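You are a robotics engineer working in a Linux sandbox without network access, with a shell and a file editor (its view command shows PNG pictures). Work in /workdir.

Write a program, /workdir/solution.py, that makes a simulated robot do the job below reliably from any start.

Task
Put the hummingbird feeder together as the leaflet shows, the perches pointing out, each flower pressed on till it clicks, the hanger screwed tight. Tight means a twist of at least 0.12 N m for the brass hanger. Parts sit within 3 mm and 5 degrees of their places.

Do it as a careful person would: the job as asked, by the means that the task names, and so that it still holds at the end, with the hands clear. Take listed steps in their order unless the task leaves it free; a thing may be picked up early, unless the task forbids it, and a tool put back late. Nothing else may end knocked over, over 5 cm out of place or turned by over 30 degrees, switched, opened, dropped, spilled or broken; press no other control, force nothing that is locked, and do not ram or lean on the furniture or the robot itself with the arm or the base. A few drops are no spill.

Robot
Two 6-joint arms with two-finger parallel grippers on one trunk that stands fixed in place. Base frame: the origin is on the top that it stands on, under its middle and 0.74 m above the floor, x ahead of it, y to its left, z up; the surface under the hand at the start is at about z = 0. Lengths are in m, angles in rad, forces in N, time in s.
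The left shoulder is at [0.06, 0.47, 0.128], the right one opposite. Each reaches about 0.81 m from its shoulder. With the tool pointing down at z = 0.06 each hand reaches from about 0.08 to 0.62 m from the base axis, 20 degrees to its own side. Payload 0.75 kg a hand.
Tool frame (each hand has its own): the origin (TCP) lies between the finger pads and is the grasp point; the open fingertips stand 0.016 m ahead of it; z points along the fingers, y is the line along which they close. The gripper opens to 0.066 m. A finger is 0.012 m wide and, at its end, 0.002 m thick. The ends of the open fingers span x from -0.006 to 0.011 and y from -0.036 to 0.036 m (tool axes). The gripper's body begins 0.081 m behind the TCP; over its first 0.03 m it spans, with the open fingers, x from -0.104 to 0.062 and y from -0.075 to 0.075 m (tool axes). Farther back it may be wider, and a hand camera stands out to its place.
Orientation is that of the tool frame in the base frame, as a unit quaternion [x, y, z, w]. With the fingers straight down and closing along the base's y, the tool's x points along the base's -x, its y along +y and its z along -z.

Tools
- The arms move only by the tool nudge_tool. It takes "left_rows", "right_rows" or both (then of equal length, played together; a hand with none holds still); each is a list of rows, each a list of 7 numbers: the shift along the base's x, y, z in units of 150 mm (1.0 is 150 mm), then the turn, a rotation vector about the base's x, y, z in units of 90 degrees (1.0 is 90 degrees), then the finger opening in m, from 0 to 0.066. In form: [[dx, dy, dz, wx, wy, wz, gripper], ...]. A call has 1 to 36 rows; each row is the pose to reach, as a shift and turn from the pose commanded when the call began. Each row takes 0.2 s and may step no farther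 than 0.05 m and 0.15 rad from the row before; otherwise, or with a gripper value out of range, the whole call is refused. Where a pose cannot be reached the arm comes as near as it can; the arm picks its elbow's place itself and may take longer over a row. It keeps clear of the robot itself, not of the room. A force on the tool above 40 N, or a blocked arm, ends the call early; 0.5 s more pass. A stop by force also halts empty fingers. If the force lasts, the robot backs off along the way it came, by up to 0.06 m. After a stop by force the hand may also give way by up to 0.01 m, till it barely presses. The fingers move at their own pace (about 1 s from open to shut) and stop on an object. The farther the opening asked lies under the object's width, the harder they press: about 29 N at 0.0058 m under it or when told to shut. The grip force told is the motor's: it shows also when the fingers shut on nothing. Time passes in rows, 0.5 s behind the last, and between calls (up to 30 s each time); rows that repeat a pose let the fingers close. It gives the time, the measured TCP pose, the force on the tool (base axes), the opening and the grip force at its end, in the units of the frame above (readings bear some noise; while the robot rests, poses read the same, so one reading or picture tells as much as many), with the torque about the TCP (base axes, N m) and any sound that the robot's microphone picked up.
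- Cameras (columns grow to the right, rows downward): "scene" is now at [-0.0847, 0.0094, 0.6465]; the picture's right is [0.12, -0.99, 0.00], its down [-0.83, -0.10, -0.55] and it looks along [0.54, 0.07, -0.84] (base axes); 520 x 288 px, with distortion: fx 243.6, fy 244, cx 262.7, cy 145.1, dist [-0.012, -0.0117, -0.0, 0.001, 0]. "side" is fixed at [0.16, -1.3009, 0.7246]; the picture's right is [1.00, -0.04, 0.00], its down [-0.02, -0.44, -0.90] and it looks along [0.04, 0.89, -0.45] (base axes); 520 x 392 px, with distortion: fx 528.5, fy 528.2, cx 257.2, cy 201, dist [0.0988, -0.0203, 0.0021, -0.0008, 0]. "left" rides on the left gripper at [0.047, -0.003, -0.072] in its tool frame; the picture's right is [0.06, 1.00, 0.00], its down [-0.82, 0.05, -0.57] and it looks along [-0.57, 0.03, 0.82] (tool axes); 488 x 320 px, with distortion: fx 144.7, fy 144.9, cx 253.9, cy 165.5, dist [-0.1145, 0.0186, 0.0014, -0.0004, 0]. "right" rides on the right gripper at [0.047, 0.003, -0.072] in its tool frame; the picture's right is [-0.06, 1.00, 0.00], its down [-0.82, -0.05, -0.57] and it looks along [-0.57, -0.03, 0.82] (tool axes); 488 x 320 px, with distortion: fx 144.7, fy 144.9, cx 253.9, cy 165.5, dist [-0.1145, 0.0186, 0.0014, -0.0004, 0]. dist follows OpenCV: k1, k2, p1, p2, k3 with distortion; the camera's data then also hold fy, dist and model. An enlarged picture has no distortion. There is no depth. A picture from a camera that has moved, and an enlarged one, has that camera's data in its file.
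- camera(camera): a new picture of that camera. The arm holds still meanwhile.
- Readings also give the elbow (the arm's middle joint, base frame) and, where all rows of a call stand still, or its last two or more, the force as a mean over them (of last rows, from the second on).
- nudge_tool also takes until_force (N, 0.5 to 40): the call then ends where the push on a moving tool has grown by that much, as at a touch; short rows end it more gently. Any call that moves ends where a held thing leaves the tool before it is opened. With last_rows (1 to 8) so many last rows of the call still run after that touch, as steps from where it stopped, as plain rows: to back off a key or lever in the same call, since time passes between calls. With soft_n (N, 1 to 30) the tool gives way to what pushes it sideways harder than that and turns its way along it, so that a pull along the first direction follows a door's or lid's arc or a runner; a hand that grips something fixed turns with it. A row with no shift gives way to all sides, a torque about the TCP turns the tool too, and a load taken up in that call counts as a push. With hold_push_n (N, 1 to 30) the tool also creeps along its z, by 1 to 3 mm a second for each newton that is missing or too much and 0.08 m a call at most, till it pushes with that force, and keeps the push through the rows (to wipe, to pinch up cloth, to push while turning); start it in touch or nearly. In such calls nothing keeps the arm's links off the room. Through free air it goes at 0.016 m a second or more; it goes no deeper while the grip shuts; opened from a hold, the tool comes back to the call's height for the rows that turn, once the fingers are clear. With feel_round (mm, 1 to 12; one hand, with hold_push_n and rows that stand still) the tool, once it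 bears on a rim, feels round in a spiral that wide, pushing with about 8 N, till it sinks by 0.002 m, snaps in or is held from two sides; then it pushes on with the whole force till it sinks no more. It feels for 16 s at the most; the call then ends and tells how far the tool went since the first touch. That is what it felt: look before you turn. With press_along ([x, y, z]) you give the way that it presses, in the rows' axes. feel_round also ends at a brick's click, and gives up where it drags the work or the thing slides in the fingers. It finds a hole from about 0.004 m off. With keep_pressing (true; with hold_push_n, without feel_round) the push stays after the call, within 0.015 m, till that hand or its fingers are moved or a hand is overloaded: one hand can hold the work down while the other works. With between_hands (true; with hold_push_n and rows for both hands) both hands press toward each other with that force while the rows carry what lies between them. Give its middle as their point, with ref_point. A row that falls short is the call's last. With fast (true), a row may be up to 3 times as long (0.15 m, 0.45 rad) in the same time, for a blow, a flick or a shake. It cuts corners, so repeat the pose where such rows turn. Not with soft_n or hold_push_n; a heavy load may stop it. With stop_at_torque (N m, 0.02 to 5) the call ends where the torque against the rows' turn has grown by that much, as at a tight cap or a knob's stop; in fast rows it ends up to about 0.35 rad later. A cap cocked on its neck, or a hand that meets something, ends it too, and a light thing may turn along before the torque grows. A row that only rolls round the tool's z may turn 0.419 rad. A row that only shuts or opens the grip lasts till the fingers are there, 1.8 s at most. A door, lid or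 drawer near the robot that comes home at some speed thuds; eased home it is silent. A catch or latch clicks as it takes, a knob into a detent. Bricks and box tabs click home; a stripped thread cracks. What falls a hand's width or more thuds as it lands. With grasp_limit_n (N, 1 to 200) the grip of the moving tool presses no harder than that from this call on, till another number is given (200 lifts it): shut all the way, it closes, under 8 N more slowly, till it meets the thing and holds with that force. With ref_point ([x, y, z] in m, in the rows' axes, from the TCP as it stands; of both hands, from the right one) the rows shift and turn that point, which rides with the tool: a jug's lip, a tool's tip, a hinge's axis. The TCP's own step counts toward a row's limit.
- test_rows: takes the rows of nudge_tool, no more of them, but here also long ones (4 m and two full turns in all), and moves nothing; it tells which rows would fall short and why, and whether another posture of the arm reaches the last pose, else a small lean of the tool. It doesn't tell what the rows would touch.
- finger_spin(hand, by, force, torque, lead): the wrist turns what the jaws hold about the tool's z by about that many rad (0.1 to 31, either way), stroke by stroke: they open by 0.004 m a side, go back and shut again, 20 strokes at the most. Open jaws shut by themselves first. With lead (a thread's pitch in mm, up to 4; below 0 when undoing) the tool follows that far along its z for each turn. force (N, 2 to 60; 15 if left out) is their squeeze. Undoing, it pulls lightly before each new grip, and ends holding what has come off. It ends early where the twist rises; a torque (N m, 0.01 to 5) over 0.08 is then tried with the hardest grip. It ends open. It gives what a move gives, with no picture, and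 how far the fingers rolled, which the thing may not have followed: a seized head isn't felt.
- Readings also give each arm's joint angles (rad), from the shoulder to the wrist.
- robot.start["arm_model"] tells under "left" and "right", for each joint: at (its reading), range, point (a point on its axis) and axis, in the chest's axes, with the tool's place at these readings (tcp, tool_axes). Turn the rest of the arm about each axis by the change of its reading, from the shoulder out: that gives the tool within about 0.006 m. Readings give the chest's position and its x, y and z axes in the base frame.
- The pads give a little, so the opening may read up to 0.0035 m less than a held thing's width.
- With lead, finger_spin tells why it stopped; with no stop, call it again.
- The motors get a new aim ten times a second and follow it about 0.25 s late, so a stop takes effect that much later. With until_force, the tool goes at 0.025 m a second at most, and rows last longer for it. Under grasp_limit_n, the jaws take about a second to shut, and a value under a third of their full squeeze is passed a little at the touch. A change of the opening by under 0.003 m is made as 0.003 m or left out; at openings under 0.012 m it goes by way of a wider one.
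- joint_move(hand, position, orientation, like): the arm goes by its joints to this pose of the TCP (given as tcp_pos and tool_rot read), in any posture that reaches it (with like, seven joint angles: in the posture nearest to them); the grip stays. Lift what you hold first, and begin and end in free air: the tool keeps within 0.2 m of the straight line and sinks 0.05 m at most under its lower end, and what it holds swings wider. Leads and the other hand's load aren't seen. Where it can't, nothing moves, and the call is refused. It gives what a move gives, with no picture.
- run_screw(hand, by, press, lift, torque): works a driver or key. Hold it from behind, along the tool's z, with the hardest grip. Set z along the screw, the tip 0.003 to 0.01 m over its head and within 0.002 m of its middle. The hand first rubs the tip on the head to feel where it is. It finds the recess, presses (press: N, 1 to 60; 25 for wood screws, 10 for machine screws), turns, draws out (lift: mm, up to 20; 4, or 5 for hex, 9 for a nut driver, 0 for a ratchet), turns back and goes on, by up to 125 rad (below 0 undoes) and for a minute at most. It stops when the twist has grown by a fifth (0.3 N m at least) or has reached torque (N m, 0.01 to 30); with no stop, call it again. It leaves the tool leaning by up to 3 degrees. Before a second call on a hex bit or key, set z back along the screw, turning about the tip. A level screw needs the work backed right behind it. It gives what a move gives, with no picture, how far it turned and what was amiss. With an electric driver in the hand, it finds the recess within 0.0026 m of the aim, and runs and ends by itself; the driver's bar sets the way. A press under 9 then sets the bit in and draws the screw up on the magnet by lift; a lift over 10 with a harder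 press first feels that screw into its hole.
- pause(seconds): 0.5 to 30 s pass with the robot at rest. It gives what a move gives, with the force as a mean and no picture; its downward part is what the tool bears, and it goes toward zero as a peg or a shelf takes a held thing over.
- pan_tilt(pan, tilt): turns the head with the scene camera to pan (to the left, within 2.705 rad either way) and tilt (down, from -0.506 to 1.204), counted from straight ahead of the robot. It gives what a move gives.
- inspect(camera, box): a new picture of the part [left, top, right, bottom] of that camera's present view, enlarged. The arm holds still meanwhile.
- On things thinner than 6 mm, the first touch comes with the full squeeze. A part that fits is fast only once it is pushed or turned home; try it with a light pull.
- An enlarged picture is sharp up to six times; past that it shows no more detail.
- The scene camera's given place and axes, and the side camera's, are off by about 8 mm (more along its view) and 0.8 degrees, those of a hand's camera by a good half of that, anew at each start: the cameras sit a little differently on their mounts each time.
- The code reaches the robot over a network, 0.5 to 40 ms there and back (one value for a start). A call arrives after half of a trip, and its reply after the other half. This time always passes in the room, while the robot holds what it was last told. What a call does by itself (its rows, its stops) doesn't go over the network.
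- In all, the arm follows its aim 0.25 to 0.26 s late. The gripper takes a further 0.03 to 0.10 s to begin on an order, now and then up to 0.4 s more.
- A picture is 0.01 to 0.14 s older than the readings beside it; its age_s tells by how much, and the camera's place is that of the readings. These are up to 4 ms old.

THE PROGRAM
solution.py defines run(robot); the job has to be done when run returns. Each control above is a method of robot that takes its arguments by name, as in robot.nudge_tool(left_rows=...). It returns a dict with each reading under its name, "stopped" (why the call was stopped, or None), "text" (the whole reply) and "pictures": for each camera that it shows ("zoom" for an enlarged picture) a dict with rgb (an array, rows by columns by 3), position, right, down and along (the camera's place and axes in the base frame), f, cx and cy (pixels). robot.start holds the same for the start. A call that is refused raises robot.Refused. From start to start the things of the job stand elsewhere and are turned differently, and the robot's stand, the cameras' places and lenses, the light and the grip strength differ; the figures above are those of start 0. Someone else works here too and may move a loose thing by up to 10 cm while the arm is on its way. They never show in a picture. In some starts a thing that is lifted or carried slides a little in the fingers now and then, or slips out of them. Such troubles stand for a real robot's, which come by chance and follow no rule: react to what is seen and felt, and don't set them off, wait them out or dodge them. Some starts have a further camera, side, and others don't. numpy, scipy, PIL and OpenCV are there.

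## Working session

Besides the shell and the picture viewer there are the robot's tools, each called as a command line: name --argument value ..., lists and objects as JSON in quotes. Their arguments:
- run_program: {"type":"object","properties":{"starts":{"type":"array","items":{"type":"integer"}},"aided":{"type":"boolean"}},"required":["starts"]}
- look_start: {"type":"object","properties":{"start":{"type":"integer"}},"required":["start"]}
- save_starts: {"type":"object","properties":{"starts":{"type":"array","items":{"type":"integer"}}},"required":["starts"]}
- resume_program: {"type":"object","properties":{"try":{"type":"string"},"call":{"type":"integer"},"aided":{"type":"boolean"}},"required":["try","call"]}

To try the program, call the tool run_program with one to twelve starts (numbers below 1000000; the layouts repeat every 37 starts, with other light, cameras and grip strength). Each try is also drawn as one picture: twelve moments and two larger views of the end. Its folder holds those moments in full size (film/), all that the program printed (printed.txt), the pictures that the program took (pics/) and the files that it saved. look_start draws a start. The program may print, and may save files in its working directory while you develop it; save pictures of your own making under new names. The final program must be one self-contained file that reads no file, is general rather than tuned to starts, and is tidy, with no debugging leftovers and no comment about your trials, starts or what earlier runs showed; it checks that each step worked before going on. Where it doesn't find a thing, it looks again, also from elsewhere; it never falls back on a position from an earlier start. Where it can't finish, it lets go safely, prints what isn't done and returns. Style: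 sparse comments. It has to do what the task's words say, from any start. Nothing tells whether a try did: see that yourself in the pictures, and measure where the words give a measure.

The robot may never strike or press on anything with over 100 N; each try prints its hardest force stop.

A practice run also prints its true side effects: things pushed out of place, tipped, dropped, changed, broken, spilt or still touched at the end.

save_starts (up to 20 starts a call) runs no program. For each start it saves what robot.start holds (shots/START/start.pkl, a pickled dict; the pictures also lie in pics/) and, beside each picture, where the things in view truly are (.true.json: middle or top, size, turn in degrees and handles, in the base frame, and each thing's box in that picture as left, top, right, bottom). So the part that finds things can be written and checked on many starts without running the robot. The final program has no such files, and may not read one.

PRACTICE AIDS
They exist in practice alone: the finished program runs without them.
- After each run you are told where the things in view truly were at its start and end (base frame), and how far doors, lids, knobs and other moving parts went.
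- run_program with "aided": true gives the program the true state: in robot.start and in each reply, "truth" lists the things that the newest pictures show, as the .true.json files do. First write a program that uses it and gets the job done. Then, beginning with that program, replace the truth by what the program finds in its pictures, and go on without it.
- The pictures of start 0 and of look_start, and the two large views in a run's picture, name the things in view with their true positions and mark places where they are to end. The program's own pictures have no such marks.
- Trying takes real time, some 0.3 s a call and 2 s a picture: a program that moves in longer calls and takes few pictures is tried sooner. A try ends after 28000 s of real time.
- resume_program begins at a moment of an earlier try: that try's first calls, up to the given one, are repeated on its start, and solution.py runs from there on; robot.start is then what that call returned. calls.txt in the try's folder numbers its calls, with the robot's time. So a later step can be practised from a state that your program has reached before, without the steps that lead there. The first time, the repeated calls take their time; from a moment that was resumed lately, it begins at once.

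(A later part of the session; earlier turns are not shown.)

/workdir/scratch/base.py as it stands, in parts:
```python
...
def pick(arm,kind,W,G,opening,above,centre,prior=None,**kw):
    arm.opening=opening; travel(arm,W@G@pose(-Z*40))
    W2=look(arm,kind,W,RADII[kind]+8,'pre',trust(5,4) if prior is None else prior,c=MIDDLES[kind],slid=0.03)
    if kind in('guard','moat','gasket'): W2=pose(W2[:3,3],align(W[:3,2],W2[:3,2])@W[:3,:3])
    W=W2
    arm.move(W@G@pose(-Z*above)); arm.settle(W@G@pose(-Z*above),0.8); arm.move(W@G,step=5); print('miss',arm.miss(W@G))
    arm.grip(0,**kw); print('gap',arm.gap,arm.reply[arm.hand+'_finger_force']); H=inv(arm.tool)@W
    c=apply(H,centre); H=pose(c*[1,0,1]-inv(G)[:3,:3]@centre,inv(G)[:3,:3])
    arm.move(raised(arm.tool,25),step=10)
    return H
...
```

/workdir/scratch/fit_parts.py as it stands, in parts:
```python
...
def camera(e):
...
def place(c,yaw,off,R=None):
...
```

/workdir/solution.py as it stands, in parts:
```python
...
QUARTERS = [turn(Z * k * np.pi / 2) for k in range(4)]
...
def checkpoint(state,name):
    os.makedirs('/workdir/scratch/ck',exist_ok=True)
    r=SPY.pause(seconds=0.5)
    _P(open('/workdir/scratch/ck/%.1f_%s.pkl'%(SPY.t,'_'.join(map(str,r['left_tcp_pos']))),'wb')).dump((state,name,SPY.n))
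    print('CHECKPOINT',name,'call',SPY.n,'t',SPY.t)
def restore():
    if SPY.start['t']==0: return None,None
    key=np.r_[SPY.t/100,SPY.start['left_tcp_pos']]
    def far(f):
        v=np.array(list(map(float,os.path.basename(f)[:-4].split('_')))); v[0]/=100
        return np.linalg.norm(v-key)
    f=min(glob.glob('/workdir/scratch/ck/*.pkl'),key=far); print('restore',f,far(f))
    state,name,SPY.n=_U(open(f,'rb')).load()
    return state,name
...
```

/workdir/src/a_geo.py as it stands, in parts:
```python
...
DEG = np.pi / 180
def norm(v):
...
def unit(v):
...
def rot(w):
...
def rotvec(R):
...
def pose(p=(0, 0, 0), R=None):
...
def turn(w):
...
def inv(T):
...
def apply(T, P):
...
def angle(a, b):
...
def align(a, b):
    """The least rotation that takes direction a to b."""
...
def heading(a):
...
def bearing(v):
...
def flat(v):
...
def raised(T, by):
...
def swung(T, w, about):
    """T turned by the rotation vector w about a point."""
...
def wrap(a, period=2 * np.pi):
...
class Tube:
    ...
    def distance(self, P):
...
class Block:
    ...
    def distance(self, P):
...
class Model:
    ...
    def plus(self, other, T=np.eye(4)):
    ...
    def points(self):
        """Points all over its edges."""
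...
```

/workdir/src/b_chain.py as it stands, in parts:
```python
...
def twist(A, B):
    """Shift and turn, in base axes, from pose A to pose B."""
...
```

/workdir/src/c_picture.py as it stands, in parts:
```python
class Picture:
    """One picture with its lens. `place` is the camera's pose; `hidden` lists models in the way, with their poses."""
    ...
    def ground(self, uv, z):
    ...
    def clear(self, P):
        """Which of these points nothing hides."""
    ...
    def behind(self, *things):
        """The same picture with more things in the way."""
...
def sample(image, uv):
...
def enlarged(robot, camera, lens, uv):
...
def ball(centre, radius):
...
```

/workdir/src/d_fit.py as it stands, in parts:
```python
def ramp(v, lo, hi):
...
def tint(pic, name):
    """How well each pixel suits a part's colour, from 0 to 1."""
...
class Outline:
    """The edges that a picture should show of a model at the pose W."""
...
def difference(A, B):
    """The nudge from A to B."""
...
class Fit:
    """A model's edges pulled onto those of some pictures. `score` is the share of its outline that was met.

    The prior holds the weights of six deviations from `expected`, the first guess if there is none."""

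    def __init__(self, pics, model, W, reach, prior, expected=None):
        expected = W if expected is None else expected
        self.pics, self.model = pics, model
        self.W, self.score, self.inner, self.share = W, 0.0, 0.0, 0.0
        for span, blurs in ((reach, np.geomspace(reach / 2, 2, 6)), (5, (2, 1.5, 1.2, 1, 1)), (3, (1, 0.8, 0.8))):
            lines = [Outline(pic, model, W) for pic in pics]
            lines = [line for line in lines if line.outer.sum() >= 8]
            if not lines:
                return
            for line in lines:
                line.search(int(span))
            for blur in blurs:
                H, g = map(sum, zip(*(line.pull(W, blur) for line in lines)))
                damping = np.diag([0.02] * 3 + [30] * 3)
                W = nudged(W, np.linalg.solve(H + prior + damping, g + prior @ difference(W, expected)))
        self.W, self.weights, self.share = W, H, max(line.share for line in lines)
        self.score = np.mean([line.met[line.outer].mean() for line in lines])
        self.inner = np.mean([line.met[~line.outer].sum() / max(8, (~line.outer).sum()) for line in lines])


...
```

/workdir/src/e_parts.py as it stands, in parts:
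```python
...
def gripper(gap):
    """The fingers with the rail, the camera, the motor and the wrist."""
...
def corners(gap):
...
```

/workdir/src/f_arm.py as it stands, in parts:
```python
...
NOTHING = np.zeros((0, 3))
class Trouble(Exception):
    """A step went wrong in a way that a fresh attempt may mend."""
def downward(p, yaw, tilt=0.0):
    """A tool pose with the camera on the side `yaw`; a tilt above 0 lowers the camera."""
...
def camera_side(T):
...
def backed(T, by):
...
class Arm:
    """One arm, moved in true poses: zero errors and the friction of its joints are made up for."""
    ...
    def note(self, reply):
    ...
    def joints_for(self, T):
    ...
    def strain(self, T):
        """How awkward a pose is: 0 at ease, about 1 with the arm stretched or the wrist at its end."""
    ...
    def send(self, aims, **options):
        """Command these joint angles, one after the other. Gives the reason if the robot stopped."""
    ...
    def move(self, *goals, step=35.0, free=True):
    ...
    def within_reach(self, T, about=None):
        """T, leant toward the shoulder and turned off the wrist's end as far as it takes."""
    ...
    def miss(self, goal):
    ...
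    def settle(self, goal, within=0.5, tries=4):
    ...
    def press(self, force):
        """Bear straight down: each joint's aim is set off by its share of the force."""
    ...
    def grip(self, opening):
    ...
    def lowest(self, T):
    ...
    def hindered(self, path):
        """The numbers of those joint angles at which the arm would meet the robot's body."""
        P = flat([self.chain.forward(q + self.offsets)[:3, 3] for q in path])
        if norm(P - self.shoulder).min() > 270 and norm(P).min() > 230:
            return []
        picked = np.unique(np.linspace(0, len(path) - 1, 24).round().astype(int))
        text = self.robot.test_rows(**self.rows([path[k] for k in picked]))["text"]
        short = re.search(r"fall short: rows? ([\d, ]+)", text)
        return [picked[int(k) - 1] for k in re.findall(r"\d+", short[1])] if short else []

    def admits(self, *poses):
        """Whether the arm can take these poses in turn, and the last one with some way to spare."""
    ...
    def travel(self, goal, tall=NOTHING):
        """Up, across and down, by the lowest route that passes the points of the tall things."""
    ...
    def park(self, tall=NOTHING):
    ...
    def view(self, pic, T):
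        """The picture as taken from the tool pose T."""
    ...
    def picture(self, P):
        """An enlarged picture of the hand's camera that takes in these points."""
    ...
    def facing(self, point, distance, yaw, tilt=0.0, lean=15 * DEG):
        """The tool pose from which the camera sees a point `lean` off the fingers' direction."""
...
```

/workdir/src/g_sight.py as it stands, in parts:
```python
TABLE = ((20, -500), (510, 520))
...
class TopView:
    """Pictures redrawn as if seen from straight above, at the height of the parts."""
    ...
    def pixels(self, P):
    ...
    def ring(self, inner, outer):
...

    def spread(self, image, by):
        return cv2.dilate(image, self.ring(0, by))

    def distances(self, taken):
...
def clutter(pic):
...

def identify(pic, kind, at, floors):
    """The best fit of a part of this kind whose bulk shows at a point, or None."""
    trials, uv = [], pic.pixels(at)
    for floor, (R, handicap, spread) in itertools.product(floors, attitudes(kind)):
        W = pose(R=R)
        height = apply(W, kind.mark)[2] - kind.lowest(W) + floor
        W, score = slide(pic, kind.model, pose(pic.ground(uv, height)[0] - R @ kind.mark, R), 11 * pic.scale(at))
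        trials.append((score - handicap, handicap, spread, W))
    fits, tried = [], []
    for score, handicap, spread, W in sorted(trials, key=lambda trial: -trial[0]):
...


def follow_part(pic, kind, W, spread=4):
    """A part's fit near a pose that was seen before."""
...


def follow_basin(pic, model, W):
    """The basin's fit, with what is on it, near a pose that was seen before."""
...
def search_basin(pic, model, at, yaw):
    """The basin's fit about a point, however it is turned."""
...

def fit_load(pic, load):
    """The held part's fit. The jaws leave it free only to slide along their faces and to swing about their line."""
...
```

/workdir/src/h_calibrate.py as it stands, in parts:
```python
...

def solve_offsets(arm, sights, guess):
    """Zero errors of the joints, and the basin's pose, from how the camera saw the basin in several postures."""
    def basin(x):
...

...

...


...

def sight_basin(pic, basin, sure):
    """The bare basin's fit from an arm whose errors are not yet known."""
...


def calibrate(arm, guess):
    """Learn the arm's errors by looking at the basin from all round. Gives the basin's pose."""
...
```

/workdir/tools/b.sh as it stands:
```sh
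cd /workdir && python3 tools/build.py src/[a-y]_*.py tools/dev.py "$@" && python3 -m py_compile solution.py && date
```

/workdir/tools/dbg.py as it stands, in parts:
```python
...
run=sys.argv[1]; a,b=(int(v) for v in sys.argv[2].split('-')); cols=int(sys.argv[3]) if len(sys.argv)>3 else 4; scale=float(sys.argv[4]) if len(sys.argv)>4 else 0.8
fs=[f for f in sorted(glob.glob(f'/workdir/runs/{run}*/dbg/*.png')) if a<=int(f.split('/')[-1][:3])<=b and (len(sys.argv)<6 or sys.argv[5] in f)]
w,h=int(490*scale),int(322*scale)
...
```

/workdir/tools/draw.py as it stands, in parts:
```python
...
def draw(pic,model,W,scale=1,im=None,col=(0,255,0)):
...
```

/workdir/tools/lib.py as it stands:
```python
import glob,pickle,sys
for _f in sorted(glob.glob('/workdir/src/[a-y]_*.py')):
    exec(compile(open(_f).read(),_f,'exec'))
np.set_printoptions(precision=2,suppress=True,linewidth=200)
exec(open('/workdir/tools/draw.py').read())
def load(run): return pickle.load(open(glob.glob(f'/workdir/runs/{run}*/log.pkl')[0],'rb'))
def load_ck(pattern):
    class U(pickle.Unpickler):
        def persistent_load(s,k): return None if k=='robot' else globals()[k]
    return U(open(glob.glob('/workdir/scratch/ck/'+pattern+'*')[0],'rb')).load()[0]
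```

```bash
cd /workdir && cat > src/i_plan.py <<'E'
class Grasp:
    """A part between the jaws. H is its pose in the tool's axes; `skew` is what the closing jaws will turn away."""

    def __init__(self, kind, hold, H, skew=np.eye(4)):
        self.kind, self.hold, self.H, self.skew = kind, hold, H, skew
        self.pads = TIPS - Z * hold.depth
        self.point = apply(inv(H), self.pads)
        self.opening = min(66, round(hold.width + 12))

    def tool(self, W):
        return W @ inv(self.H) @ self.skew


@functools.lru_cache(None)
def grips(kind):
    """Tool poses, in a part's axes, in which the hand meets it only at a hold, each with a penalty."""
    sides = {PERCH: {180: 0, 0: 0.8, 90: 1, 270: 1}, GASKET: {0: 0, 180: 0}}.get(kind, {0: 0})
    found = []
    for hold, side, pitch in itertools.product(kind.holds, sides, range(-168, 181, 12)):
        G = downward(hold.point, side * DEG, pitch * DEG) @ pose(Z * hold.depth - TIPS)
        if gripper(hold.width + 2).distance(apply(inv(G), kind.points)) > -0.1:
            found.append((hold, G, hold.penalty + sides[side] + abs(pitch) / 30))
    return found


@functools.lru_cache(None)
def probes(gap):
    """Points on the ends of the fingers, and on the rest of the hand."""
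    P = gripper(gap).points()
    return P[P[:, 2] > -12][::2], P[(P[:, 2] < -25) & (P[:, 2] > -140)][::9]


def body_cost(arm, top, T, gap):
    """How near the hand comes to the things on the table, to the leaflet behind them and to the robot."""
    P = apply(T, probes(gap)[1])
    if P[:, 2].min() < 6:
        return np.inf
    things = np.clip(sample(top.heights, top.pixels(P)[None])[0] + 10 - P[:, 2], 0, 30).max() / 6
    leaflet = max(0, (P[:, 0] - 0.5 * P[:, 2]).max() - 455) / 15
    robot = ramp(norm(flat(P) - arm.shoulder).min(), 125, 65) + ramp(norm(flat(P)).min(), 95, 40)
    return things + leaflet + 3 * robot


class Surroundings:
    """The heights of what a picture shows round a part."""

    def __init__(self, pic, kind, W):
        floor = kind.lowest(W)
        self.pic, self.table = pic, floor if floor < 5 else floor - 10 if floor < 15 else 0
        grid = np.stack(np.meshgrid(np.arange(0, pic.width, 2), np.arange(0, pic.height, 2)), -1)
        far = pic.depth(pic.ground(grid, 0), pic.hidden + [(kind.model, W)], 1.8).reshape(grid.shape[:2])
        other = cv2.resize(np.isinf(far).astype(np.float32), (pic.width, pic.height))
        self.heights = self.table + np.maximum(10 * tint(pic, "wood"), 32 * ramp(clutter(pic), 0.3, 0.7)) * other

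    def cost(self, T, grasp):
        P = apply(T, np.vstack([probes(gap)[0] for gap in (grasp.opening, grasp.opening - 9)]))
        sunk = np.clip(sample(self.heights, self.pic.pixels(P)[None])[0] + 1 - P[:, 2], 0, 8)
        return np.sort(sunk)[-16:].mean() / 2.5


def ranked_grasps(arm, top, pic, kind, W):
    """All ways to grip a part where it lies: their costs, their numbers among its grips, and the grasps."""
    around, level = Surroundings(pic, kind, W), bearing(W[:3, :3].T @ Z)
    spins, skews = level + np.arange(24) * 15 * DEG, [(0, 0)]
    if kind is PERCH:
        spins, skews = [0], list(itertools.product((0, -13, 13), (0, -20, 20)))
    elif kind is FLOWER:
        spins = np.r_[spins, (18 + 36 * np.arange(10)) * DEG]
    found = []
    for (number, (hold, G, cost)), spin, skew in itertools.product(enumerate(grips(kind)), spins, skews):
        H, pads = inv(turn(Z * spin) @ G), TIPS - Z * hold.depth
        askew = swung(np.eye(4), np.array([skew[0], 0, skew[1]]) * DEG, pads)
        T = W @ inv(H) @ askew
        tilt, roll = angle(T[:3, 2], -Z), abs(T[2, 1])
        short = max(0, around.table + 1.2 - apply(T, corners(round(hold.width)))[:, 2].min()) if tilt < 1 else np.inf
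        if short > 0.7 * hold.depth:
            continue
        grasp = Grasp(kind, hold, pose(Z * short / np.cos(tilt)) @ H, askew)
        T = grasp.tool(W)
        cost += tilt / 1.5 + 2 * roll + short / 3 + norm(np.array(skew)) / 16
        cost += abs(wrap(camera_side(T) - camera_side(arm.tool))) / 8
        if kind is FLOWER:
            cost += abs(wrap(spin / DEG - 18, 36)) / 36
        found.append((cost + around.cost(T, grasp) + body_cost(arm, top, T, grasp.opening), number, grasp))
    return sorted((entry for entry in found if np.isfinite(entry[0])), key=lambda entry: entry[0])


def placement(arm, grasp, basin, seats, solid):
    """The best pose on a free seat, in the basin's axes, for a part in this grasp, or None."""
    kind, options = grasp.kind, []
    if kind is HANGER and angle(grasp.H[:3, 2], -Z) > 7 * DEG:
        return None
    for seat, k in itertools.product(seats, range(kind.spins)):
        goal = seat @ turn(Z * 2 * np.pi * k / kind.spins)
        T = basin @ goal @ inv(grasp.H)
        if angle(T[:3, 2], -Z) > 58 * DEG or apply(T, corners(grasp.opening))[:, 2].min() < 4:
            continue
        cost = abs(wrap(camera_side(T) - camera_side(arm.tool))) / 6 + norm(flat(T[:3, 3]) - arm.shoulder) / 150
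        options.append((cost - 0.6 * heading(camera_side(T)) @ unit(flat(basin[:3, 3] - T[:3, 3]) + 20 * Z), goal, T))
    best = (np.inf, None)
    for cost, goal, T in sorted(options, key=lambda option: option[0]):
        if cost < best[0]:
            P = apply(inv(T), solid)
            tips, body = (gripper(round(grasp.hold.width + 3)).distance(P[(P[:, 2] > -12) == end]) for end in (True, False))
            cost += ramp(body, 12, 3) * 2 + arm.strain(raised(T, kind.clear)) if tips > 0 and body > 3 else np.inf
            if cost < best[0] and arm.admits(raised(T, kind.clear), T):
                best = (cost, goal)
    return best[1]


def free_spot(arm, top, basin):
    """A level, empty place where this arm works at ease."""
    wood = tint(top, "wood") > 0.5
    taken = cv2.morphologyEx((clutter(top) > 0.5).astype(np.uint8), cv2.MORPH_OPEN, top.ring(0, 2)) > 0
    wood = cv2.medianBlur(wood.astype(np.uint8), 9) > 0
    room = np.minimum(np.minimum(np.maximum(top.distances(wood), top.distances(~wood)), 55) + 25, top.distances(taken))
    P = flat(top.P)
    room = np.min([room, norm(P - flat(basin[:3, 3])) - 125, norm(P) - 130, (440 - P[..., 0])], 0)
    room -= np.maximum(np.abs(norm(P - arm.shoulder) - 330) - 50, 0) / 3
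    best = np.unravel_index(room.argmax(), room.shape)
    return P[best] + Z * 10 * wood[best]


def set_down_pose(arm, top, grasp, spot, solid, lying=False):
    """A tool pose that puts the part down at a spot: upright if that can be, else on its side. Or None."""
    kind, options = grasp.kind, []
    for degrees in range(-48, 57):
        T = downward((0, 0, 0), 0, degrees * DEG)
        T = pose(flat(spot - apply(T @ grasp.H, kind.mark)) + Z * (spot[2] - kind.lowest(T @ grasp.H))) @ T
        lean, P = angle((T @ grasp.H)[:3, 2], Z) / DEG, apply(T, corners(grasp.opening))
        if P[:, 2].min() > spot[2] + 0.5 and P[corners(grasp.opening)[:, 2] < -30, 2].min() > spot[2] + 5:
            options.append((lean if lean < 5 and not lying else 10 + abs(lean - (93 if kind is HANGER else 82)), T))
    cost, T = min(options, key=lambda option: option[0], default=(np.inf, None))
    if cost > 22:
        return None

    def awkward(T):
        turning = abs(wrap(camera_side(T) - camera_side(arm.tool))) / 6
        return body_cost(arm, top, T, grasp.opening) + arm.strain(raised(T, 60)) + turning + abs(
            wrap(camera_side(T) - bearing(arm.shoulder - spot))) / 4

    for T in sorted((swung(T, Z * k * 20 * DEG, spot) for k in range(18)), key=awkward)[:6]:
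        if gripper(grasp.opening).distance(apply(inv(T), solid)) > 12 and arm.admits(raised(T, 60), T):
            return T


def basin_site(arms, top, seen):
    """Where the basin, now at `seen` in the top view, has room for its perches and both arms reach all over it."""
    taken = np.maximum(clutter(top), tint(top, "wood")) * (norm(flat(top.P - seen[:3, 3])) > 62) > 0.5
    room = top.distances(cv2.morphologyEx(taken.astype(np.uint8), cv2.MORPH_OPEN, top.ring(0, 3)) > 0)
    limb = [(0, 0), (35, 0), (30, 30), (62, 0), (50, 50), (68, 25), (68, -25), (85, 20), (85, -20), (100, 0),
            (114, 0), (114, 24), (114, -24)]
    footprint = np.vstack([apply(T, [(x, y, 0) for x, y in limb]) for T in QUARTERS])

    def cost(W):
        p = flat(W[:3, 3])
        gaps = sample(room, top.pixels(apply(W, footprint))[None])[0]
        crowded = 3 * ramp(gaps.min(), 22, 4) + (gaps < 4).sum() + 2 * ramp(gaps, 40, 10).mean()
        far = sum(max(0, norm(p - arm.shoulder) - easy) / 35 for arm, easy in zip(arms, (465, 505)))
        wrist = ramp(abs(wrap(bearing(W[:, 0]) - bearing(arms[0].shoulder - p), np.pi / 2)), 25 * DEG, 12 * DEG)
        post = ramp(min(norm(flat(apply(W @ T, 185 * X))) for T in QUARTERS), 125, 70)
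        return crowded + far + wrist + 2 * post

    yaws = bearing(seen[:, 0]) + np.arange(-45, 46, 7.5) * DEG
    best = min((pose([x, y, 0], rot(Z * yaw)) for x in range(180, 350, 10) for y in range(-70, 150, 10) for yaw in yaws),
               key=lambda W: cost(W) + norm(flat(W[:3, 3] - seen[:3, 3])) / 1000)
    return best if cost(best) < cost(seen) - 0.6 else None
E
python3 - <<'E'
s=open('/workdir/src/g_sight.py').read()
s=s.replace('''    def spread(self, image, by):
        return cv2.dilate(image, self.ring(0, by))
''','''    @functools.cached_property
    def heights(self):
        things = cv2.morphologyEx(ramp(clutter(self), 0.3, 0.7), cv2.MORPH_OPEN, self.ring(0, 2))
        return cv2.dilate(np.maximum(10 * tint(self, "wood"), 36 * things), self.ring(0, 14))
''')
open('/workdir/src/g_sight.py','w').write(s)
E
cat > src/j_job.py <<'E'
class Job:
    def __init__(self, robot):
        self.robot, self.arms = robot, [Arm(robot, "left"), Arm(robot, "right")]
        self.basin, self.placed = None, []
        self.leads, self.blanks, self.fumbles = [], [], []
        self.troubles = 0

    # What is known of the feeder.

    def feeder(self, loose=()):
        """The model of all that is together, but for the kinds named."""
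        model = BASIN.model
        for kind, goal in self.placed:
            model = model if kind in loose else model.plus(kind.model, goal)
        return model

    def mounted(self, kinds, basin):
        return [(kind.model, basin @ goal) for kind, goal in self.placed if kind in kinds]

    def solid(self, above=0.0):
        if self.basin is None:
            return NOTHING
        P = apply(self.basin, np.vstack([BASIN.points] + [apply(goal, kind.points) for kind, goal in self.placed]))
        return P[P[:, 2] > above]

    def tall(self):
        return self.solid(32)[::2]

    def free_seats(self, kind):
        taken = [goal[:3, 3] for other, goal in self.placed if other is kind]
        return [seat for seat in kind.seats if all(norm(seat[:3, 3] - p) > 20 for p in taken)]

    def use(self, arm):
        for other in self.arms:
            if other is not arm:
                other.park(self.tall())
        return arm

    def arm_for(self, point):
        near, far = sorted(self.arms, key=lambda arm: norm(flat(point) - arm.shoulder))
        return self.use(far if self.troubles % 3 == 2 and norm(flat(point) - far.shoulder) < 540 else near)

    # Looking.

    def fit_feeder(self, pic, at=None):
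        """The basin's fit in a picture, near its known pose or about a point."""
        model = self.feeder([GASKET])
        if at is None:
            return follow_basin(pic.behind(*self.mounted([GASKET], self.basin)), model, self.basin)
        return search_basin(pic, model, at, 0 if self.basin is None else bearing(self.basin[:, 0]))

    def feeder_spots(self, top):
        return top.spots(BASIN if self.free_seats(COVER) else COVER, 3)

    def scene_picture(self, P):
        return enlarged(self.robot, "scene", self.eye, self.eye.pixels(P))

    def survey(self):
        """Look over the table with the arms out of the way."""
        self.use(None)
        self.pics = [self.scene_picture([(x + a, y + b, 15) for a in (0, 260) for b in (0, 520)])
                     for x in (20, 250) for y in (-500, 0)]
        self.top, self.seen = TopView(self.pics, *TABLE), self.basin
        for at in self.feeder_spots(self.top):
            fit = self.fit_feeder(self.scene_picture(ball(at, 140)), at)
            if fit.score > 0.5:
                self.seen = fit.W
                if self.basin is None or norm(flat(fit.W[:3, 3] - self.basin[:3, 3])) > 30:
                    self.basin = pose(flat(fit.W[:3, 3]), rot(Z * bearing(fit.W[:, 0])))
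                return

    def sweep(self):
        """Pictures of the table from the hands' cameras, for what the head cannot see."""
        for x, y in ((150, 290), (380, 300), (300, 60), (380, -200), (150, -230)):
            at = np.array([x, y, 15.0])
            arm = self.arm_for(at)
            arm.opening = 66
            arm.travel(arm.facing(at, 340, bearing(arm.shoulder - at)), self.tall())
            yield arm.picture(ball(at, 190)), at

    def loose_spots(self, kind, pics, low, high, basin):
        alike = [other for other in STEPS if {other.colour, kind.colour} in ({kind.colour}, {"yellow", "brass"})]
        rod = [(BASIN.model, basin)] if kind.colour in ("yellow", "brass") and self.free_seats(COVER) else []
        return TopView([pic.behind(*self.mounted(alike, basin), *rod) for pic in pics], low, high).spots(kind)

    def places(self, kind):
        """Where to look for a loose part: first where one was seen, then anew, then from elsewhere."""
        def fresh(spots):
            return [at for at in spots if all(other is not kind or norm(at - p) > 14 for other, p in self.blanks)]

        while self.leads:
            yield self.leads.pop(0)
        self.survey()
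        self.leads = fresh(self.loose_spots(kind, self.pics, *TABLE, self.seen))
        while self.leads:
            yield self.leads.pop(0)
        for pic, at in self.sweep():
            yield from fresh(self.loose_spots(kind, [pic], at - 210, at + 210, self.basin))[:3]
        self.blanks = []

    def study(self, arm, kind, at):
        """A close look at a place. Gives the fit of a part of this kind, or None."""
        arm.opening, reach = 66, kind.radius + 45
        arm.travel(arm.facing(at, 185 + 0.8 * kind.radius, bearing(arm.shoulder - at)), self.tall())
        pic = arm.picture(ball(at, reach))
        spots = self.loose_spots(kind, [pic], at - reach - 20, at + reach + 20, self.basin)
        for spot in sorted(spots[:3], key=lambda spot: norm(spot - at))[:2]:
            on_feeder = norm(flat(spot - self.basin[:3, 3])) < 110
            fit = identify(pic, kind, spot, (5, 22, 38, 60) if on_feeder else (5,))
            if fit is not None:
                return fit

    def find(self, kind):
        for at in self.places(kind):
            arm = self.arm_for(at)
            fit = self.study(arm, kind, at)
            if fit is not None:
                return arm, fit
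            self.blanks.append((kind, at))
        raise Trouble(f"no {kind.name} is in sight")

    def locate(self, arm, pic):
        """Take the basin's pose from a picture; if it is not there, search in a wider one."""
        fit = self.fit_feeder(pic)
        if fit.score < 0.6:
            middle = apply(self.basin, BASIN.mark)
            wide = arm.picture(ball(middle, 240)).behind(*pic.hidden[1:2] if arm.load else ())
            spots = self.feeder_spots(TopView([wide], middle - 220, middle + 220))
            fit = max([fit] + [self.fit_feeder(wide, at) for at in [middle] + spots[:2]], key=worth)
            if fit.score < 0.6:
                raise Trouble("the basin is not where it was")
        self.basin = fit.W

    def check_load(self, arm):
        load = arm.load
        if abs(arm.gap - load.hold.width + 1) > 4:
            raise Trouble(f"the {load.kind.name} has left the fingers")
        pic = arm.picture(ball(apply(arm.tool @ load.H, load.kind.mark), min(load.kind.radius, 76) + 4))
        fit = fit_load(pic, load)
        if fit.score < 0.55:
            raise Trouble(f"the {load.kind.name} sits badly in the fingers")
        load.H = inv(pic.tool) @ fit.W

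    def seat_of(self, kind, W, seats):
        """The pose on one of these seats that a part has, in the basin's axes, or None."""
        for seat in seats:
            off = difference(self.basin @ seat, W)
            spin = wrap(bearing((inv(self.basin @ seat) @ W)[:, 0]), 2 * np.pi / kind.spins) if kind.spins < 5 else 0
            lean = angle(W[:3, 2], self.basin[:3, 2])
            if norm(off[:2]) < 2.8 and abs(off[2]) < 3 and abs(spin) < 3.6 * DEG and lean < (4 if kind.radius > 25 else 8) * DEG:
                return seat @ turn(Z * bearing((inv(self.basin @ seat) @ W)[:, 0]))

    def inspect(self, arm, kind, goal):
        """Look at a seat. Gives the pose of the part on it, or None."""
        point = apply(self.basin @ goal, kind.mark)
        arm.opening = 66
        arm.travel(arm.facing(point, 150 + 0.8 * kind.radius, camera_side(arm.tool)), self.tall())
        pic = arm.picture(ball(point, kind.radius + 40))
        self.locate(arm, pic.behind((kind.model, self.basin @ goal)))
        fit = follow_part(pic.behind((self.feeder(), self.basin)), kind, self.basin @ goal, 3)
        seat = min(kind.seats, key=lambda seat: norm(seat[:3, 3] - goal[:3, 3]))
        return self.seat_of(kind, fit.W, [seat]) if fit.score > 0.55 else None

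    # Handling.

    def choose(self, arm, kind, fit, aims):
        """The best grasp that serves the first aim that any grasp serves, and that aim."""
        ranked = ranked_grasps(arm, self.top, fit.pics[0], kind, fit.W)
        solid, barred = NOTHING if kind is BASIN else self.solid(), []

        def like(T, others, degrees):
            return sum(norm(T[:3, 3] - V[:3, 3]) < 15 and norm(twist(T, V)[3:]) < degrees * DEG for V in others)

        ranked.sort(key=lambda entry: entry[0] + 2 * like(entry[2].tool(fit.W), self.fumbles, 22))
        for aim in aims:
            serves = {}
            for _, number, grasp in ranked:
                T = grasp.tool(fit.W)
                if serves.get(number) is False or like(T, barred, 14) or arm.joints_for(T) is None:
                    continue
                if number not in serves:
                    serves[number] = aim(arm, grasp) is not None
                if serves[number] and gripper(grasp.opening).distance(apply(inv(T), solid)) > 0.5:
                    if arm.admits(backed(T, 45), T):
                        return grasp, aim
                    barred.append(T)
        raise Trouble(f"there is no way to take the {kind.name}")

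    def pick(self, arm, grasp, W):
        kind, T = grasp.kind, grasp.tool(W)
        self.fumbles.append(T)
        arm.opening = grasp.opening
        back = max(40, 28 - apply(grasp.H, kind.points)[:, 2].min())
        arm.travel(arm.within_reach(backed(T, back)), np.vstack([self.tall(), apply(W, kind.points[::4])]))
        pic = arm.picture(ball(apply(W, kind.mark), kind.radius + 8))
        fit = follow_basin(pic, kind.model, W) if kind is BASIN else follow_part(pic, kind, W)
        if fit.score < 0.5:
            raise Trouble(f"the {kind.name} is not where it was")
        if kind is not PERCH:
            moved = pose(fit.W[:3, 3], align(W[:3, 2], fit.W[:3, 2]) @ W[:3, :3])
            grasp = Grasp(kind, grasp.hold, grasp.H @ inv(moved) @ fit.W)
        T = grasp.tool(fit.W)
        arm.move(backed(T, back - 4), backed(T, 14), step=20)
        arm.settle(backed(T, 14), 0.8, 3)
        arm.move(T, step=5, free=False)
        if arm.miss(T) @ T[:3, 2] > 2:
            arm.move(backed(T, -1), free=False)
            if arm.miss(T) @ T[:3, 2] > 2.5:
                raise Trouble(f"the fingers do not get round the {kind.name}")
        arm.grip(0)
        if abs(arm.gap - grasp.hold.width + 1) > 3.5:
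            raise Trouble(f"the fingers did not get the {kind.name}")
        slid = apply(inv(arm.tool) @ fit.W, grasp.point) - grasp.pads
        grasp.H = pose(slid * [1, 0, 1]) @ grasp.H
        arm.load = grasp
        arm.move(raised(arm.tool, 26), step=9, free=False)
        self.fumbles.pop()

    def release(self, arm):
        arm.opening, arm.load = min(66, arm.gap + 10), None
        arm.send([arm.q, arm.q])
        arm.move(arm.within_reach(backed(arm.tool, 38)), step=13, free=False)

    def touch_down(self, arm, T):
        """Lower the load till the table bears it, and let go."""
        arm.move(raised(T, 8), step=15)
        for height in range(2, -14, -3):
            arm.move(raised(T, height), free=False, step=3)
            if -arm.miss(T)[2] - height > 3:
                break
        W = arm.tool @ arm.load.H
        self.release(arm)
        return W

    def aside(self, arm, grasp, lying=False):
        return set_down_pose(arm, self.top, grasp, free_spot(arm, self.top, self.basin), self.solid(), lying)

    def put_aside(self, arm, lying=False):
        kind = arm.load.kind
        T = self.aside(arm, arm.load, lying)
        if T is None:
            raise Trouble(f"there is no place to put the {kind.name} down")
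        arm.travel(raised(T, 30), self.tall())
        self.leads.insert(0, flat(apply(self.touch_down(arm, T), kind.mark)) + 15 * Z)

    def goal_for(self, arm, grasp):
        return placement(arm, grasp, self.basin, self.free_seats(grasp.kind), self.solid())

    def vantage(self, arm, T):
        """A pose near T from which the camera sees the seat and the feeder past the load."""
        kind, hover, back = arm.load.kind, raised(T, arm.load.kind.clear), -heading(camera_side(T))
        mouth, best = apply(T @ arm.load.H, Z * (kind.entry + 2)), (-1, hover)
        for shift in [back * d for d in (0, 25, 50, 90, 140)] + [np.cross(back, Z) * d for d in (110, -110, 190, -190)]:
            V = pose(shift) @ hover
            if arm.room(V, self.tall()) > 8 and np.isfinite(arm.strain(V)):
                pic = arm.view(copy.copy(arm.lens), V).behind((kind.model, V @ arm.load.H))
                seen = min(Outline(pic, self.feeder(), self.basin).share, 0.45) + 0.3 * pic.clear(mouth[None])[0]
                if seen - norm(shift) / 900 > best[0] and arm.admits(V):
                    best = (seen - norm(shift) / 900, V)
        return best[1]

    def lower(self, arm, T, offsets):
        """Feel the load down to T. False if it catches on the rim of its seat at each of these offsets."""
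        kind = arm.load.kind

        def height():
            return -arm.miss(T)[2]

        for offset in offsets:
            aim = pose(rot(Z * camera_side(T)) @ (*offset, 0)) @ T
            arm.move(raised(aim, kind.entry + 3.5), step=12)
            arm.settle(raised(aim, kind.entry + 3.5), 0.5)
            for depth in (2.5, 6):
                arm.move(raised(aim, kind.entry - depth), step=2, free=False)
            if height() < kind.entry - 3:
                return True
            arm.move(raised(aim, kind.entry + 3.5), free=False)
        return False

    def seat(self, arm, T):
        """Push the load home. False if it stays above its seat."""
        arm.move(raised(T, 1), step=4, free=False)
        arm.move(raised(T, -3), step=2, free=False)
        for force in (10, 18, 26):
            if -arm.miss(T)[2] < 1.5:
                return True
            arm.press(force)
        return -arm.miss(T)[2] < 2.5

    def insert(self, arm):
        """Bring the load onto a free seat, still gripped. Gives its pose in the basin's axes."""
        kind = arm.load.kind
        taps = [[(0, 0), (0, 0)], [(0.8, 0), (-0.8, 0)], [(0, 0.8), (0, -0.8)], [(1.5, 0), (-1.5, 0), (0, 0)]]
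        for _ in range(len(taps) + 2):
            goal = self.goal_for(arm, arm.load)
            if goal is None or not taps:
                break
            planned = self.basin @ goal @ inv(arm.load.H)
            arm.travel(self.vantage(arm, planned), self.tall())
            self.check_load(arm)
            near = apply(self.basin, goal[:3, 3] * [0.5, 0.5, 0] + 30 * Z)
            self.locate(arm, arm.picture(ball(near, 95)).behind((kind.model, arm.tool @ arm.load.H)))
            T = self.basin @ goal @ inv(arm.load.H)
            if norm(twist(planned, T)[:3]) > 15 or norm(twist(planned, T)[3:]) > 8 * DEG:
                continue
            arm.travel(raised(T, kind.clear), self.tall())
            if kind.clear > kind.entry + 40:
                arm.settle(raised(T, kind.clear), 1.0, 2)
            if self.lower(arm, T, taps.pop(0)):
                return goal, T
            arm.move(raised(T, kind.clear), step=15)
        raise Trouble(f"the {kind.name} does not go onto its seat")

    def fit_one(self, kind):
        """One go at putting a part on. If it lies badly for that, it is only laid out better."""
        arm, fit = self.find(kind)
        grasp, aim = self.choose(arm, kind, fit, [self.goal_for, self.aside])
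        self.pick(arm, grasp, fit.W)
        if aim == self.aside:
            self.check_load(arm)
            return self.put_aside(arm)
        goal, T = self.insert(arm)
        if kind is HANGER:
            return self.screw(arm, goal, T)
        if kind is FLOWER:
            self.click(arm, goal, T)
        elif not self.seat(arm, T):
            raise Trouble(f"the {kind.name} does not go home")
        self.release(arm)
        found = self.inspect(arm, kind, goal)
        if found is None:
            raise Trouble(f"the {kind.name} is not in its place")
        self.placed.append((kind, found))

    def recover(self):
        """Put down what a hand still holds and get both hands clear."""
        for arm in self.arms:
            if arm.load and arm.gap > 3:
                try:
                    arm.move(arm.within_reach(raised(arm.tool, arm.load.kind.clear)), free=False, step=15)
                    self.put_aside(arm)
                except Trouble:
                    self.release(arm)
            elif not arm.parked:
                self.release(arm)
        self.leads = []

    def persist(self, done, action, tries):
        for _ in range(tries):
            if done():
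                return
            try:
                action()
            except Trouble as trouble:
                print("Trying again:", trouble)
                self.troubles += 1
                self.recover()
        if not done():
            raise Trouble("too many attempts have failed")

    # The steps.

    def learn_arm(self, arm):
        self.use(arm)
        self.basin = calibrate(arm, self.basin)

    def move_basin(self):
        site = basin_site(self.arms, self.top, self.seen)
        if site is None:
            return
        arm = self.arm_for(self.basin[:3, 3])
        site = pose(flat(self.basin[:3, 3] - self.seen[:3, 3])) @ site
        middle = apply(self.basin, BASIN.mark)
        arm.travel(arm.facing(middle, 260, bearing(arm.shoulder - middle)), self.tall())
        fit = self.fit_feeder(arm.picture(ball(middle, 120)))
        self.basin = fit.W
        grasp, _ = self.choose(arm, BASIN, fit, [lambda arm, grasp: arm.joints_for(raised(site @ inv(grasp.H), 45))])
        self.pick(arm, grasp, fit.W)
        T = site @ inv(arm.load.H)
        arm.move(raised(arm.tool, 12), raised(T, 38), step=20)
        self.basin = self.touch_down(arm, T)

    def prepare(self):
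        self.use(None)
        self.robot.pan_tilt(pan=0.0, tilt=1.05)
        self.eye = Picture(self.robot.camera(camera="scene")["pictures"]["scene"])
        self.survey()
        near, far = sorted(self.arms, key=lambda arm: norm(self.basin[:3, 3] - arm.shoulder))
        self.learn_arm(near)
        self.move_basin()
        self.learn_arm(far)

    def step(self, kind):
        self.leads = []
        self.persist(lambda: not self.free_seats(kind), lambda: self.fit_one(kind), 3 * len(kind.seats) + 6)
E
cat > tools/dev.py <<'E'
import pickle, time, os, glob, io, sys, traceback
np.set_printoptions(precision=1,suppress=True,linewidth=200)
exec(open('/workdir/tools/draw.py').read())
class Spy:
    def __init__(s,robot): s.r=robot; s.start=robot.start; s.Refused=robot.Refused; s.n=0; s.t=robot.start['t']; s.last=robot.start; s.truth={}; s.tests=0
    def __getattr__(s,k):
        f=getattr(s.r,k)
        def call(**kw):
            r=f(**kw); s.n+=1
            if 't' in r: s.t=r['t']; s.last=r
            if 'truth' in r and k in('inspect','camera'): s.truth=r['truth']
            if k=='test_rows': s.tests+=1; return r
            for line in r['text'].split('\n'):
                if line.strip() and k not in('inspect','camera') and not re.match(r'(left|right)_(tcp|tool|contact|torque|finger|joint|elbow|mean)|t:|chest|head|picture|zoom|scene|truth',line): log('   >>',k,line[:400])
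            return r
        return call
def log(*a): print('[%4d %5.0f]'%(SPY.n,SPY.t),*a,flush=True)
class _P(pickle.Pickler):
    def persistent_id(s,o):
        if isinstance(o,Spy): return 'robot'
        if isinstance(o,Kind): return [k for k,v in globals().items() if v is o][0]
        if isinstance(o,type) and o.__name__ in globals() and globals()[o.__name__] is o and o.__module__==Spy.__module__: return o.__name__
class _U(pickle.Unpickler):
    def persistent_load(s,k): return SPY if k=='robot' else globals()[k]
def dump(name,*things):
    os.makedirs('dbg',exist_ok=True); _P(open('dbg/'+name+'.pkl','wb')).dump(things)
def checkpoint(state,name):
    os.makedirs('/workdir/scratch/ck',exist_ok=True)
    r=SPY.pause(seconds=0.5)
    _P(open('/workdir/scratch/ck/%.1f_%s.pkl'%(SPY.t,'_'.join(map(str,r['left_tcp_pos']))),'wb')).dump((state,name,SPY.n))
    log('CHECKPOINT',name,'call',SPY.n,'t',SPY.t)
def restore():
    if SPY.start['t']==0: return None,None
    key=np.r_[SPY.t/100,SPY.start['left_tcp_pos']]
    def far(f):
        v=np.array(list(map(float,os.path.basename(f)[:-4].split('_')))); v[0]/=100
        return np.linalg.norm(v-key)
    f=min(glob.glob('/workdir/scratch/ck/*.pkl'),key=far); print('restore',f,far(f))
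    state,name,SPY.n=_U(open(f,'rb')).load()
    for arm in state.arms: q=arm.q; arm.note(SPY.start); arm.aim+=arm.q-q
    return state,name
NSHOW=[0]
def show(pic,tag,*fits):
    os.makedirs('dbg',exist_ok=True); im=pic.rgb.copy()
    for model,W in fits:
        try: draw(pic,model,W,1,im)
        except Exception: pass
    NSHOW[0]+=1; Image.fromarray(im).save('dbg/%03d_%s.jpg'%(NSHOW[0],tag.replace(' ','')),quality=92); return '#%d'%NSHOW[0]
def keep(tag,*things):
    things=list(things)
    for k,p in enumerate(things):
        if isinstance(p,Picture): p=things[k]=copy.copy(p); p.smooth=None; p.tints={}
    dump('%03d_%s'%(NSHOW[0],tag.replace(' ','')),*things)
def fmt(W): return '%s tilt %.0f@%.0f yaw %.0f'%(W[:3,3],angle(W[:3,2],Z)/DEG,bearing(W[:,2])/DEG,bearing(W[:,0])/DEG)
def rel(A,B): return difference(A,B)/np.r_[1,1,1,DEG,DEG,DEG]
def ffmt(f): return 'score %.2f/%.2f share %.2f'%(f.score,f.inner,f.share)
def after(owner,name):
    def deco(g):
        f=getattr(owner,name) if owner else globals()[name]
        def h(*a,**k):
            t=time.process_time(); r=f(*a,**k); g(r,*a,**k)
            if time.process_time()-t>4 and not owner: log('   slow',name,'%.1f'%(time.process_time()-t))
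            return r
        setattr(owner,name,h) if owner else globals().__setitem__(name,h)
    return deco
def spy(robot):
    global SPY
    SPY=Spy(robot); return SPY
def truth_near(p,name):
    T=[t for t in (SPY.truth.get('things',[]) if isinstance(SPY.truth,dict) else SPY.truth) if name in t['name']]
    return min(T,key=lambda t:norm(np.array(t['centre'])*1000-p)) if T else None
@after(None,'identify')
def _(f,pic,kind,at,floors):
    log('identify',kind.name,at[:2],show(pic,'id_'+kind.name,*([(kind.model,f.W)] if f else [])),*((ffmt(f),fmt(f.W)) if f else ('NONE',))); keep('id',pic,kind,at,floors)
@after(None,'follow_part')
def _(f,pic,kind,W,spread=4):
    log('  follow',kind.name,show(pic,'fo_'+kind.name,(kind.model,f.W)),ffmt(f),rel(W,f.W)); keep('fo',pic,kind,W,spread)
@after(None,'fit_load')
def _(f,pic,load):
    d=twist(load.H,inv(pic.tool)@f.W)
    log('  held',show(pic,'held_'+load.kind.name,(f.model,f.W)),ffmt(f),'hold moved',apply(inv(pic.tool)@f.W,load.point)-apply(load.H,load.point),d[3:]/DEG); keep('held',pic,load)
@after(Job,'fit_feeder')
def _(f,job,pic,at=None):
    log('  feeder',show(pic,'feeder',(f.model,f.W)),ffmt(f),fmt(f.W) if job.basin is None or at is not None else rel(job.basin,f.W)); keep('feeder',pic,job.basin,job.placed,at)
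@after(None,'sight_basin')
def _(f,pic,basin,sure): show(pic,'cal',(f.model,f.W)); f.score<0.75 and log('  cal view',NSHOW,ffmt(f))
@after(None,'solve_offsets')
def _(r,arm,sights,guess): arm.dev=r[1]
@after(None,'calibrate')
def _(B,arm,guess): log('calibrated',arm.hand,arm.offsets/DEG,fmt(B),'misfits',arm.dev,'mount',rel(arm.told_mount,arm.mount))
@after(Job,'survey')
def _(r,job):
    os.makedirs('dbg',exist_ok=True); NSHOW[0]+=1; Image.fromarray(job.top.smooth[::-1,::-1].astype(np.uint8)).save('dbg/%03d_top.jpg'%NSHOW[0],quality=92); keep('top',*job.pics,job.seen); log('survey #%d'%NSHOW[0])
@after(Job,'choose')
def _(r,job,arm,kind,fit,aims):
    g=r[0]; T=g.tool(fit.W); log('  grasp',arm.hand,r[1].__name__,'width',g.hold.width,'pitch %.0f tilt %.0f side %.0f skew'%(angle(g.H[:3,2],-Z)/DEG,angle(T[:3,2],-Z)/DEG,camera_side(T)/DEG),rotvec(g.skew)/DEG,'tests',SPY.tests)
@after(Job,'pick')
def _(r,job,arm,grasp,W): log('  picked gap',arm.gap,'force',arm.reply[arm.hand+'_finger_force'])
@after(Job,'vantage')
def _(V,job,arm,T): log('  vantage',(V[:3,3]-T[:3,3]),'tilt %.0f side %.0f'%(angle(T[:3,2],-Z)/DEG,camera_side(T)/DEG),'at',T[:3,3])
@after(Job,'touch_down')
def _(W,job,arm,T): log('  set down',fmt(W))
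@after(None,'basin_site')
def _(W,arms,top,seen): log('site',fmt(seen),'->',W is not None and fmt(W))
TRACK=[None]
@after(Arm,'follow')
def _(r,arm,path,free=True):
    if TRACK[0] is not None: TRACK[1].append('%s%s'%('' if free else '!',-arm.miss(TRACK[0]))+('' if free else 'F%.0f'%arm.force[2]))
def tracked(name,pos):
    f=getattr(Job,name)
    def h(job,*a):
        TRACK[:]=[a[pos],[]]
        try: r=f(job,*a); return r
        finally: log('  '+name,' '.join(TRACK[1])); TRACK[:]=[None]
    setattr(Job,name,h)
tracked('lower',1); tracked('seat',1)
def side_shot(P,r,tag,cam='side'):
    if cam in SPY.start['pictures']:
        lens=Picture(SPY.start['pictures'][cam]); pic=enlarged(SPY,cam,lens,lens.pixels(ball(np.array(P),r))); return show(pic,tag)
E
sed -i "s/dbg\/\*.png/dbg\/*.jpg/" tools/dbg.py
cat > scratch/exp.py <<'E'
def click(job,arm,goal,T):
    arm.move(raised(T,5),step=4,free=False)
    for z in (2,-1):
        arm.move(raised(T,z),free=False); log('   z',z,-arm.miss(T),arm.force,arm.clicks)
    for F in (6,10,14,18,22,26,30):
        if arm.clicks: break
        arm.press(F); log('   F',F,-arm.miss(T),arm.force,arm.clicks)
    arm.clicks=0
    side_shot(T[:3,3],50,'click')
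Job.click=click
def run(robot):
    robot=spy(robot); job=Job(robot)
    job.prepare(); checkpoint(job,'prepared')
    for kind in STEPS[:-1]:
        job.step(kind); job.use(None); checkpoint(job,kind.name)
E
sh tools/b.sh scratch/exp.py; cat > scratch/t8.py <<'E'
exec(open('/workdir/tools/lib.py').read())
sys.path.insert(0,'/workdir/tools'); from truth import things
import time
for k in [BASIN]+STEPS: print(k.name,len(k.points),round(k.radius),len(grips(k)),sorted({(h.width,round(angle(G[:3,2],-Z)/DEG)) for h,G,c in grips(k)}))
for s in range(0,20,3):
    st=pickle.load(open(f'shots/{s}/start.pkl','rb')); pic=Picture(st['pictures']['scene']); t=time.time()
    top=TopView([pic],*TABLE); T=things(s); line=''
    for k in [BASIN]+STEPS:
        tr=[np.array(t['centre'])*1000 for t in T if k.name in t['name'] and (k is not BASIN or 'nectar' in t['name'])]
        line+=' '+k.name+':'+''.join('+' if any(norm(flat(p-q))<35 for q in tr) else '-' for p in top.spots(k))
    f=search_basin(pic,BASIN.model,top.spots(BASIN)[0],0); t1=time.time()
    class R: start=st
    arms=[Arm(R,'left'),Arm(R,'right')]; site=basin_site(arms,top,f.W)
    print(s,line,round(f.score,2),f.W[:3,3],round(bearing(f.W[:,0])/DEG),site is not None and (site[:2,3],round(bearing(site[:,0])/DEG)),'%.1f %.1f'%(t1-t,time.time()-t1),free_spot(arms[0],top,f.W),free_spot(arms[1],top,f.W))
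E
python3 scratch/t8.py
```

```text
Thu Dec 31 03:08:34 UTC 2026
basin 1658 94 19 [(16, 0), (16, 12), (16, 24), (16, 36), (16, 48), (16, 60), (16, 72), (16, 144), (16, 156), (16, 168), (16, 180)]
perch 258 40 64 [(14.7, 0), (14.7, 12), (14.7, 24), (14.7, 36), (14.7, 48), (14.7, 60), (14.7, 72), (14.7, 84), (14.7, 96), (14.7, 108), (14.7, 120), (14.7, 132), (14.7, 144), (14.7, 156), (14.7, 168), (14.7, 180)]
gasket 827 70 29 [(7.3, 0), (7.3, 12), (7.3, 24), (7.3, 36), (7.3, 48), (7.3, 144), (7.3, 156), (7.3, 168), (7.3, 180)]
cover 567 75 23 [(32, 0), (32, 12), (32, 24), (32, 36), (32, 48), (32, 60), (32, 72), (32, 96), (32, 108), (32, 132), (32, 144), (32, 156), (32, 168), (32, 180)]
bee guard 105 17 30 [(14.9, 0), (14.9, 12), (14.9, 24), (14.9, 36), (14.9, 48), (14.9, 60), (14.9, 72), (14.9, 84), (14.9, 96), (14.9, 108), (14.9, 120), (14.9, 132), (14.9, 144), (14.9, 156), (14.9, 168), (14.9, 180)]
flower 329 20 48 [(22.8, 72), (22.8, 84), (22.8, 96), (22.8, 108), (22.8, 120), (22.8, 132), (22.8, 144), (22.8, 156), (22.8, 168), (22.8, 180), (35.4, 0), (35.4, 12), (35.4, 24), (35.4, 36), (35.4, 48), (35.4, 60), (35.4, 72), (35.4, 84), (35.4, 96), (35.4, 108), (35.4, 120), (35.4, 132), (35.4, 144), (35.4, 156), (35.4, 168), (35.4, 180)]
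ant moat 247 26 38 [(16, 0), (16, 12), (16, 24), (16, 36), (16, 48), (50, 0), (50, 12), (50, 24), (50, 36), (50, 48), (50, 60), (50, 72), (50, 84), (50, 96), (50, 108), (50, 120), (50, 132), (50, 144), (50, 156), (50, 168), (50, 180)]
hanger 362 69 30 [(24, 0), (24, 12), (24, 24), (24, 36), (24, 48), (24, 60), (24, 72), (24, 84), (24, 96), (24, 108), (24, 120), (24, 132), (24, 144), (24, 156), (24, 168), (24, 180)]
0  basin:+------- perch:++++-+++ gasket:+ cover:+- bee guard:------+- flower:++++--++ ant moat:++ hanger:-------- 1.0 [195.92  66.63  12.4 ] 4 (array([180.,  50.]), -41) 1.2 0.6 [ 44. 205.   0.] [  54.5 -203.     0. ]
3  basin:+------- perch:++++++-+ gasket:+ cover:+- bee guard:---+-+-- flower:++-++-+- ant moat:++ hanger:-------- 1.0 [248.11  -7.43   5.26] -3 (array([180., -10.]), -48) 1.2 0.5 [336.5 515.5   0. ] [  20. -209.    0.]
6  basin:+------- perch:++-++++- gasket:+ cover:+ bee guard:-------- flower:+-++++-- ant moat:+ hanger:-------- 1.0 [312.4   -5.88  16.91] 14 (array([210.,  10.]), 44) 1.1 0.6 [336.5 514.    0. ] [  20. -209.    0.]
9  basin:+------- perch:++++++++ gasket:+ cover:+ bee guard:-++----- flower:+++-+-+- ant moat:++ hanger:-------- 1.0 [344.25 124.41  13.26] -4 (array([300., 100.]), -26) 1.4 0.6 [ 89.  191.5   0. ] [  54.5 -203.     0. ]
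12  basin:+------- perch:++++++-+ gasket:+ cover:+- bee guard:---+---- flower:++-+-+++ ant moat: hanger:-------- 1.0 [294.64  -9.84   4.54] -33 (array([210.,   0.]), -48) 1.1 0.5 [ 63.5 200.5   0. ] [  20. -209.    0.]
15  basin:+------- perch:++++++++ gasket: cover:+- bee guard:-------- flower:++++-+++ ant moat:++ hanger:-------- 1.0 [243.77  65.53  14.05] 52 (array([180.,  50.]), 59) 1.0 0.6 [336.5 514.    0. ] [  41. -206.    0.]
18  basin:+------- perch:++++-+++ gasket:+ cover:+ bee guard:+--+---- flower:+++-+-++ ant moat:+- hanger:-------- 1.0 [299.75  46.52  13.28] -2 (array([280.,  50.]), -32) 1.1 0.5 [ 89.  191.5   0. ] [  41. -206.    0.]/workdir/src/g_sight.py:39: RuntimeWarning: overflow encountered in multiply
  return cv2.distanceTransform((~taken).astype(np.uint8), cv2.DIST_L2, 5) * self.STEP
```

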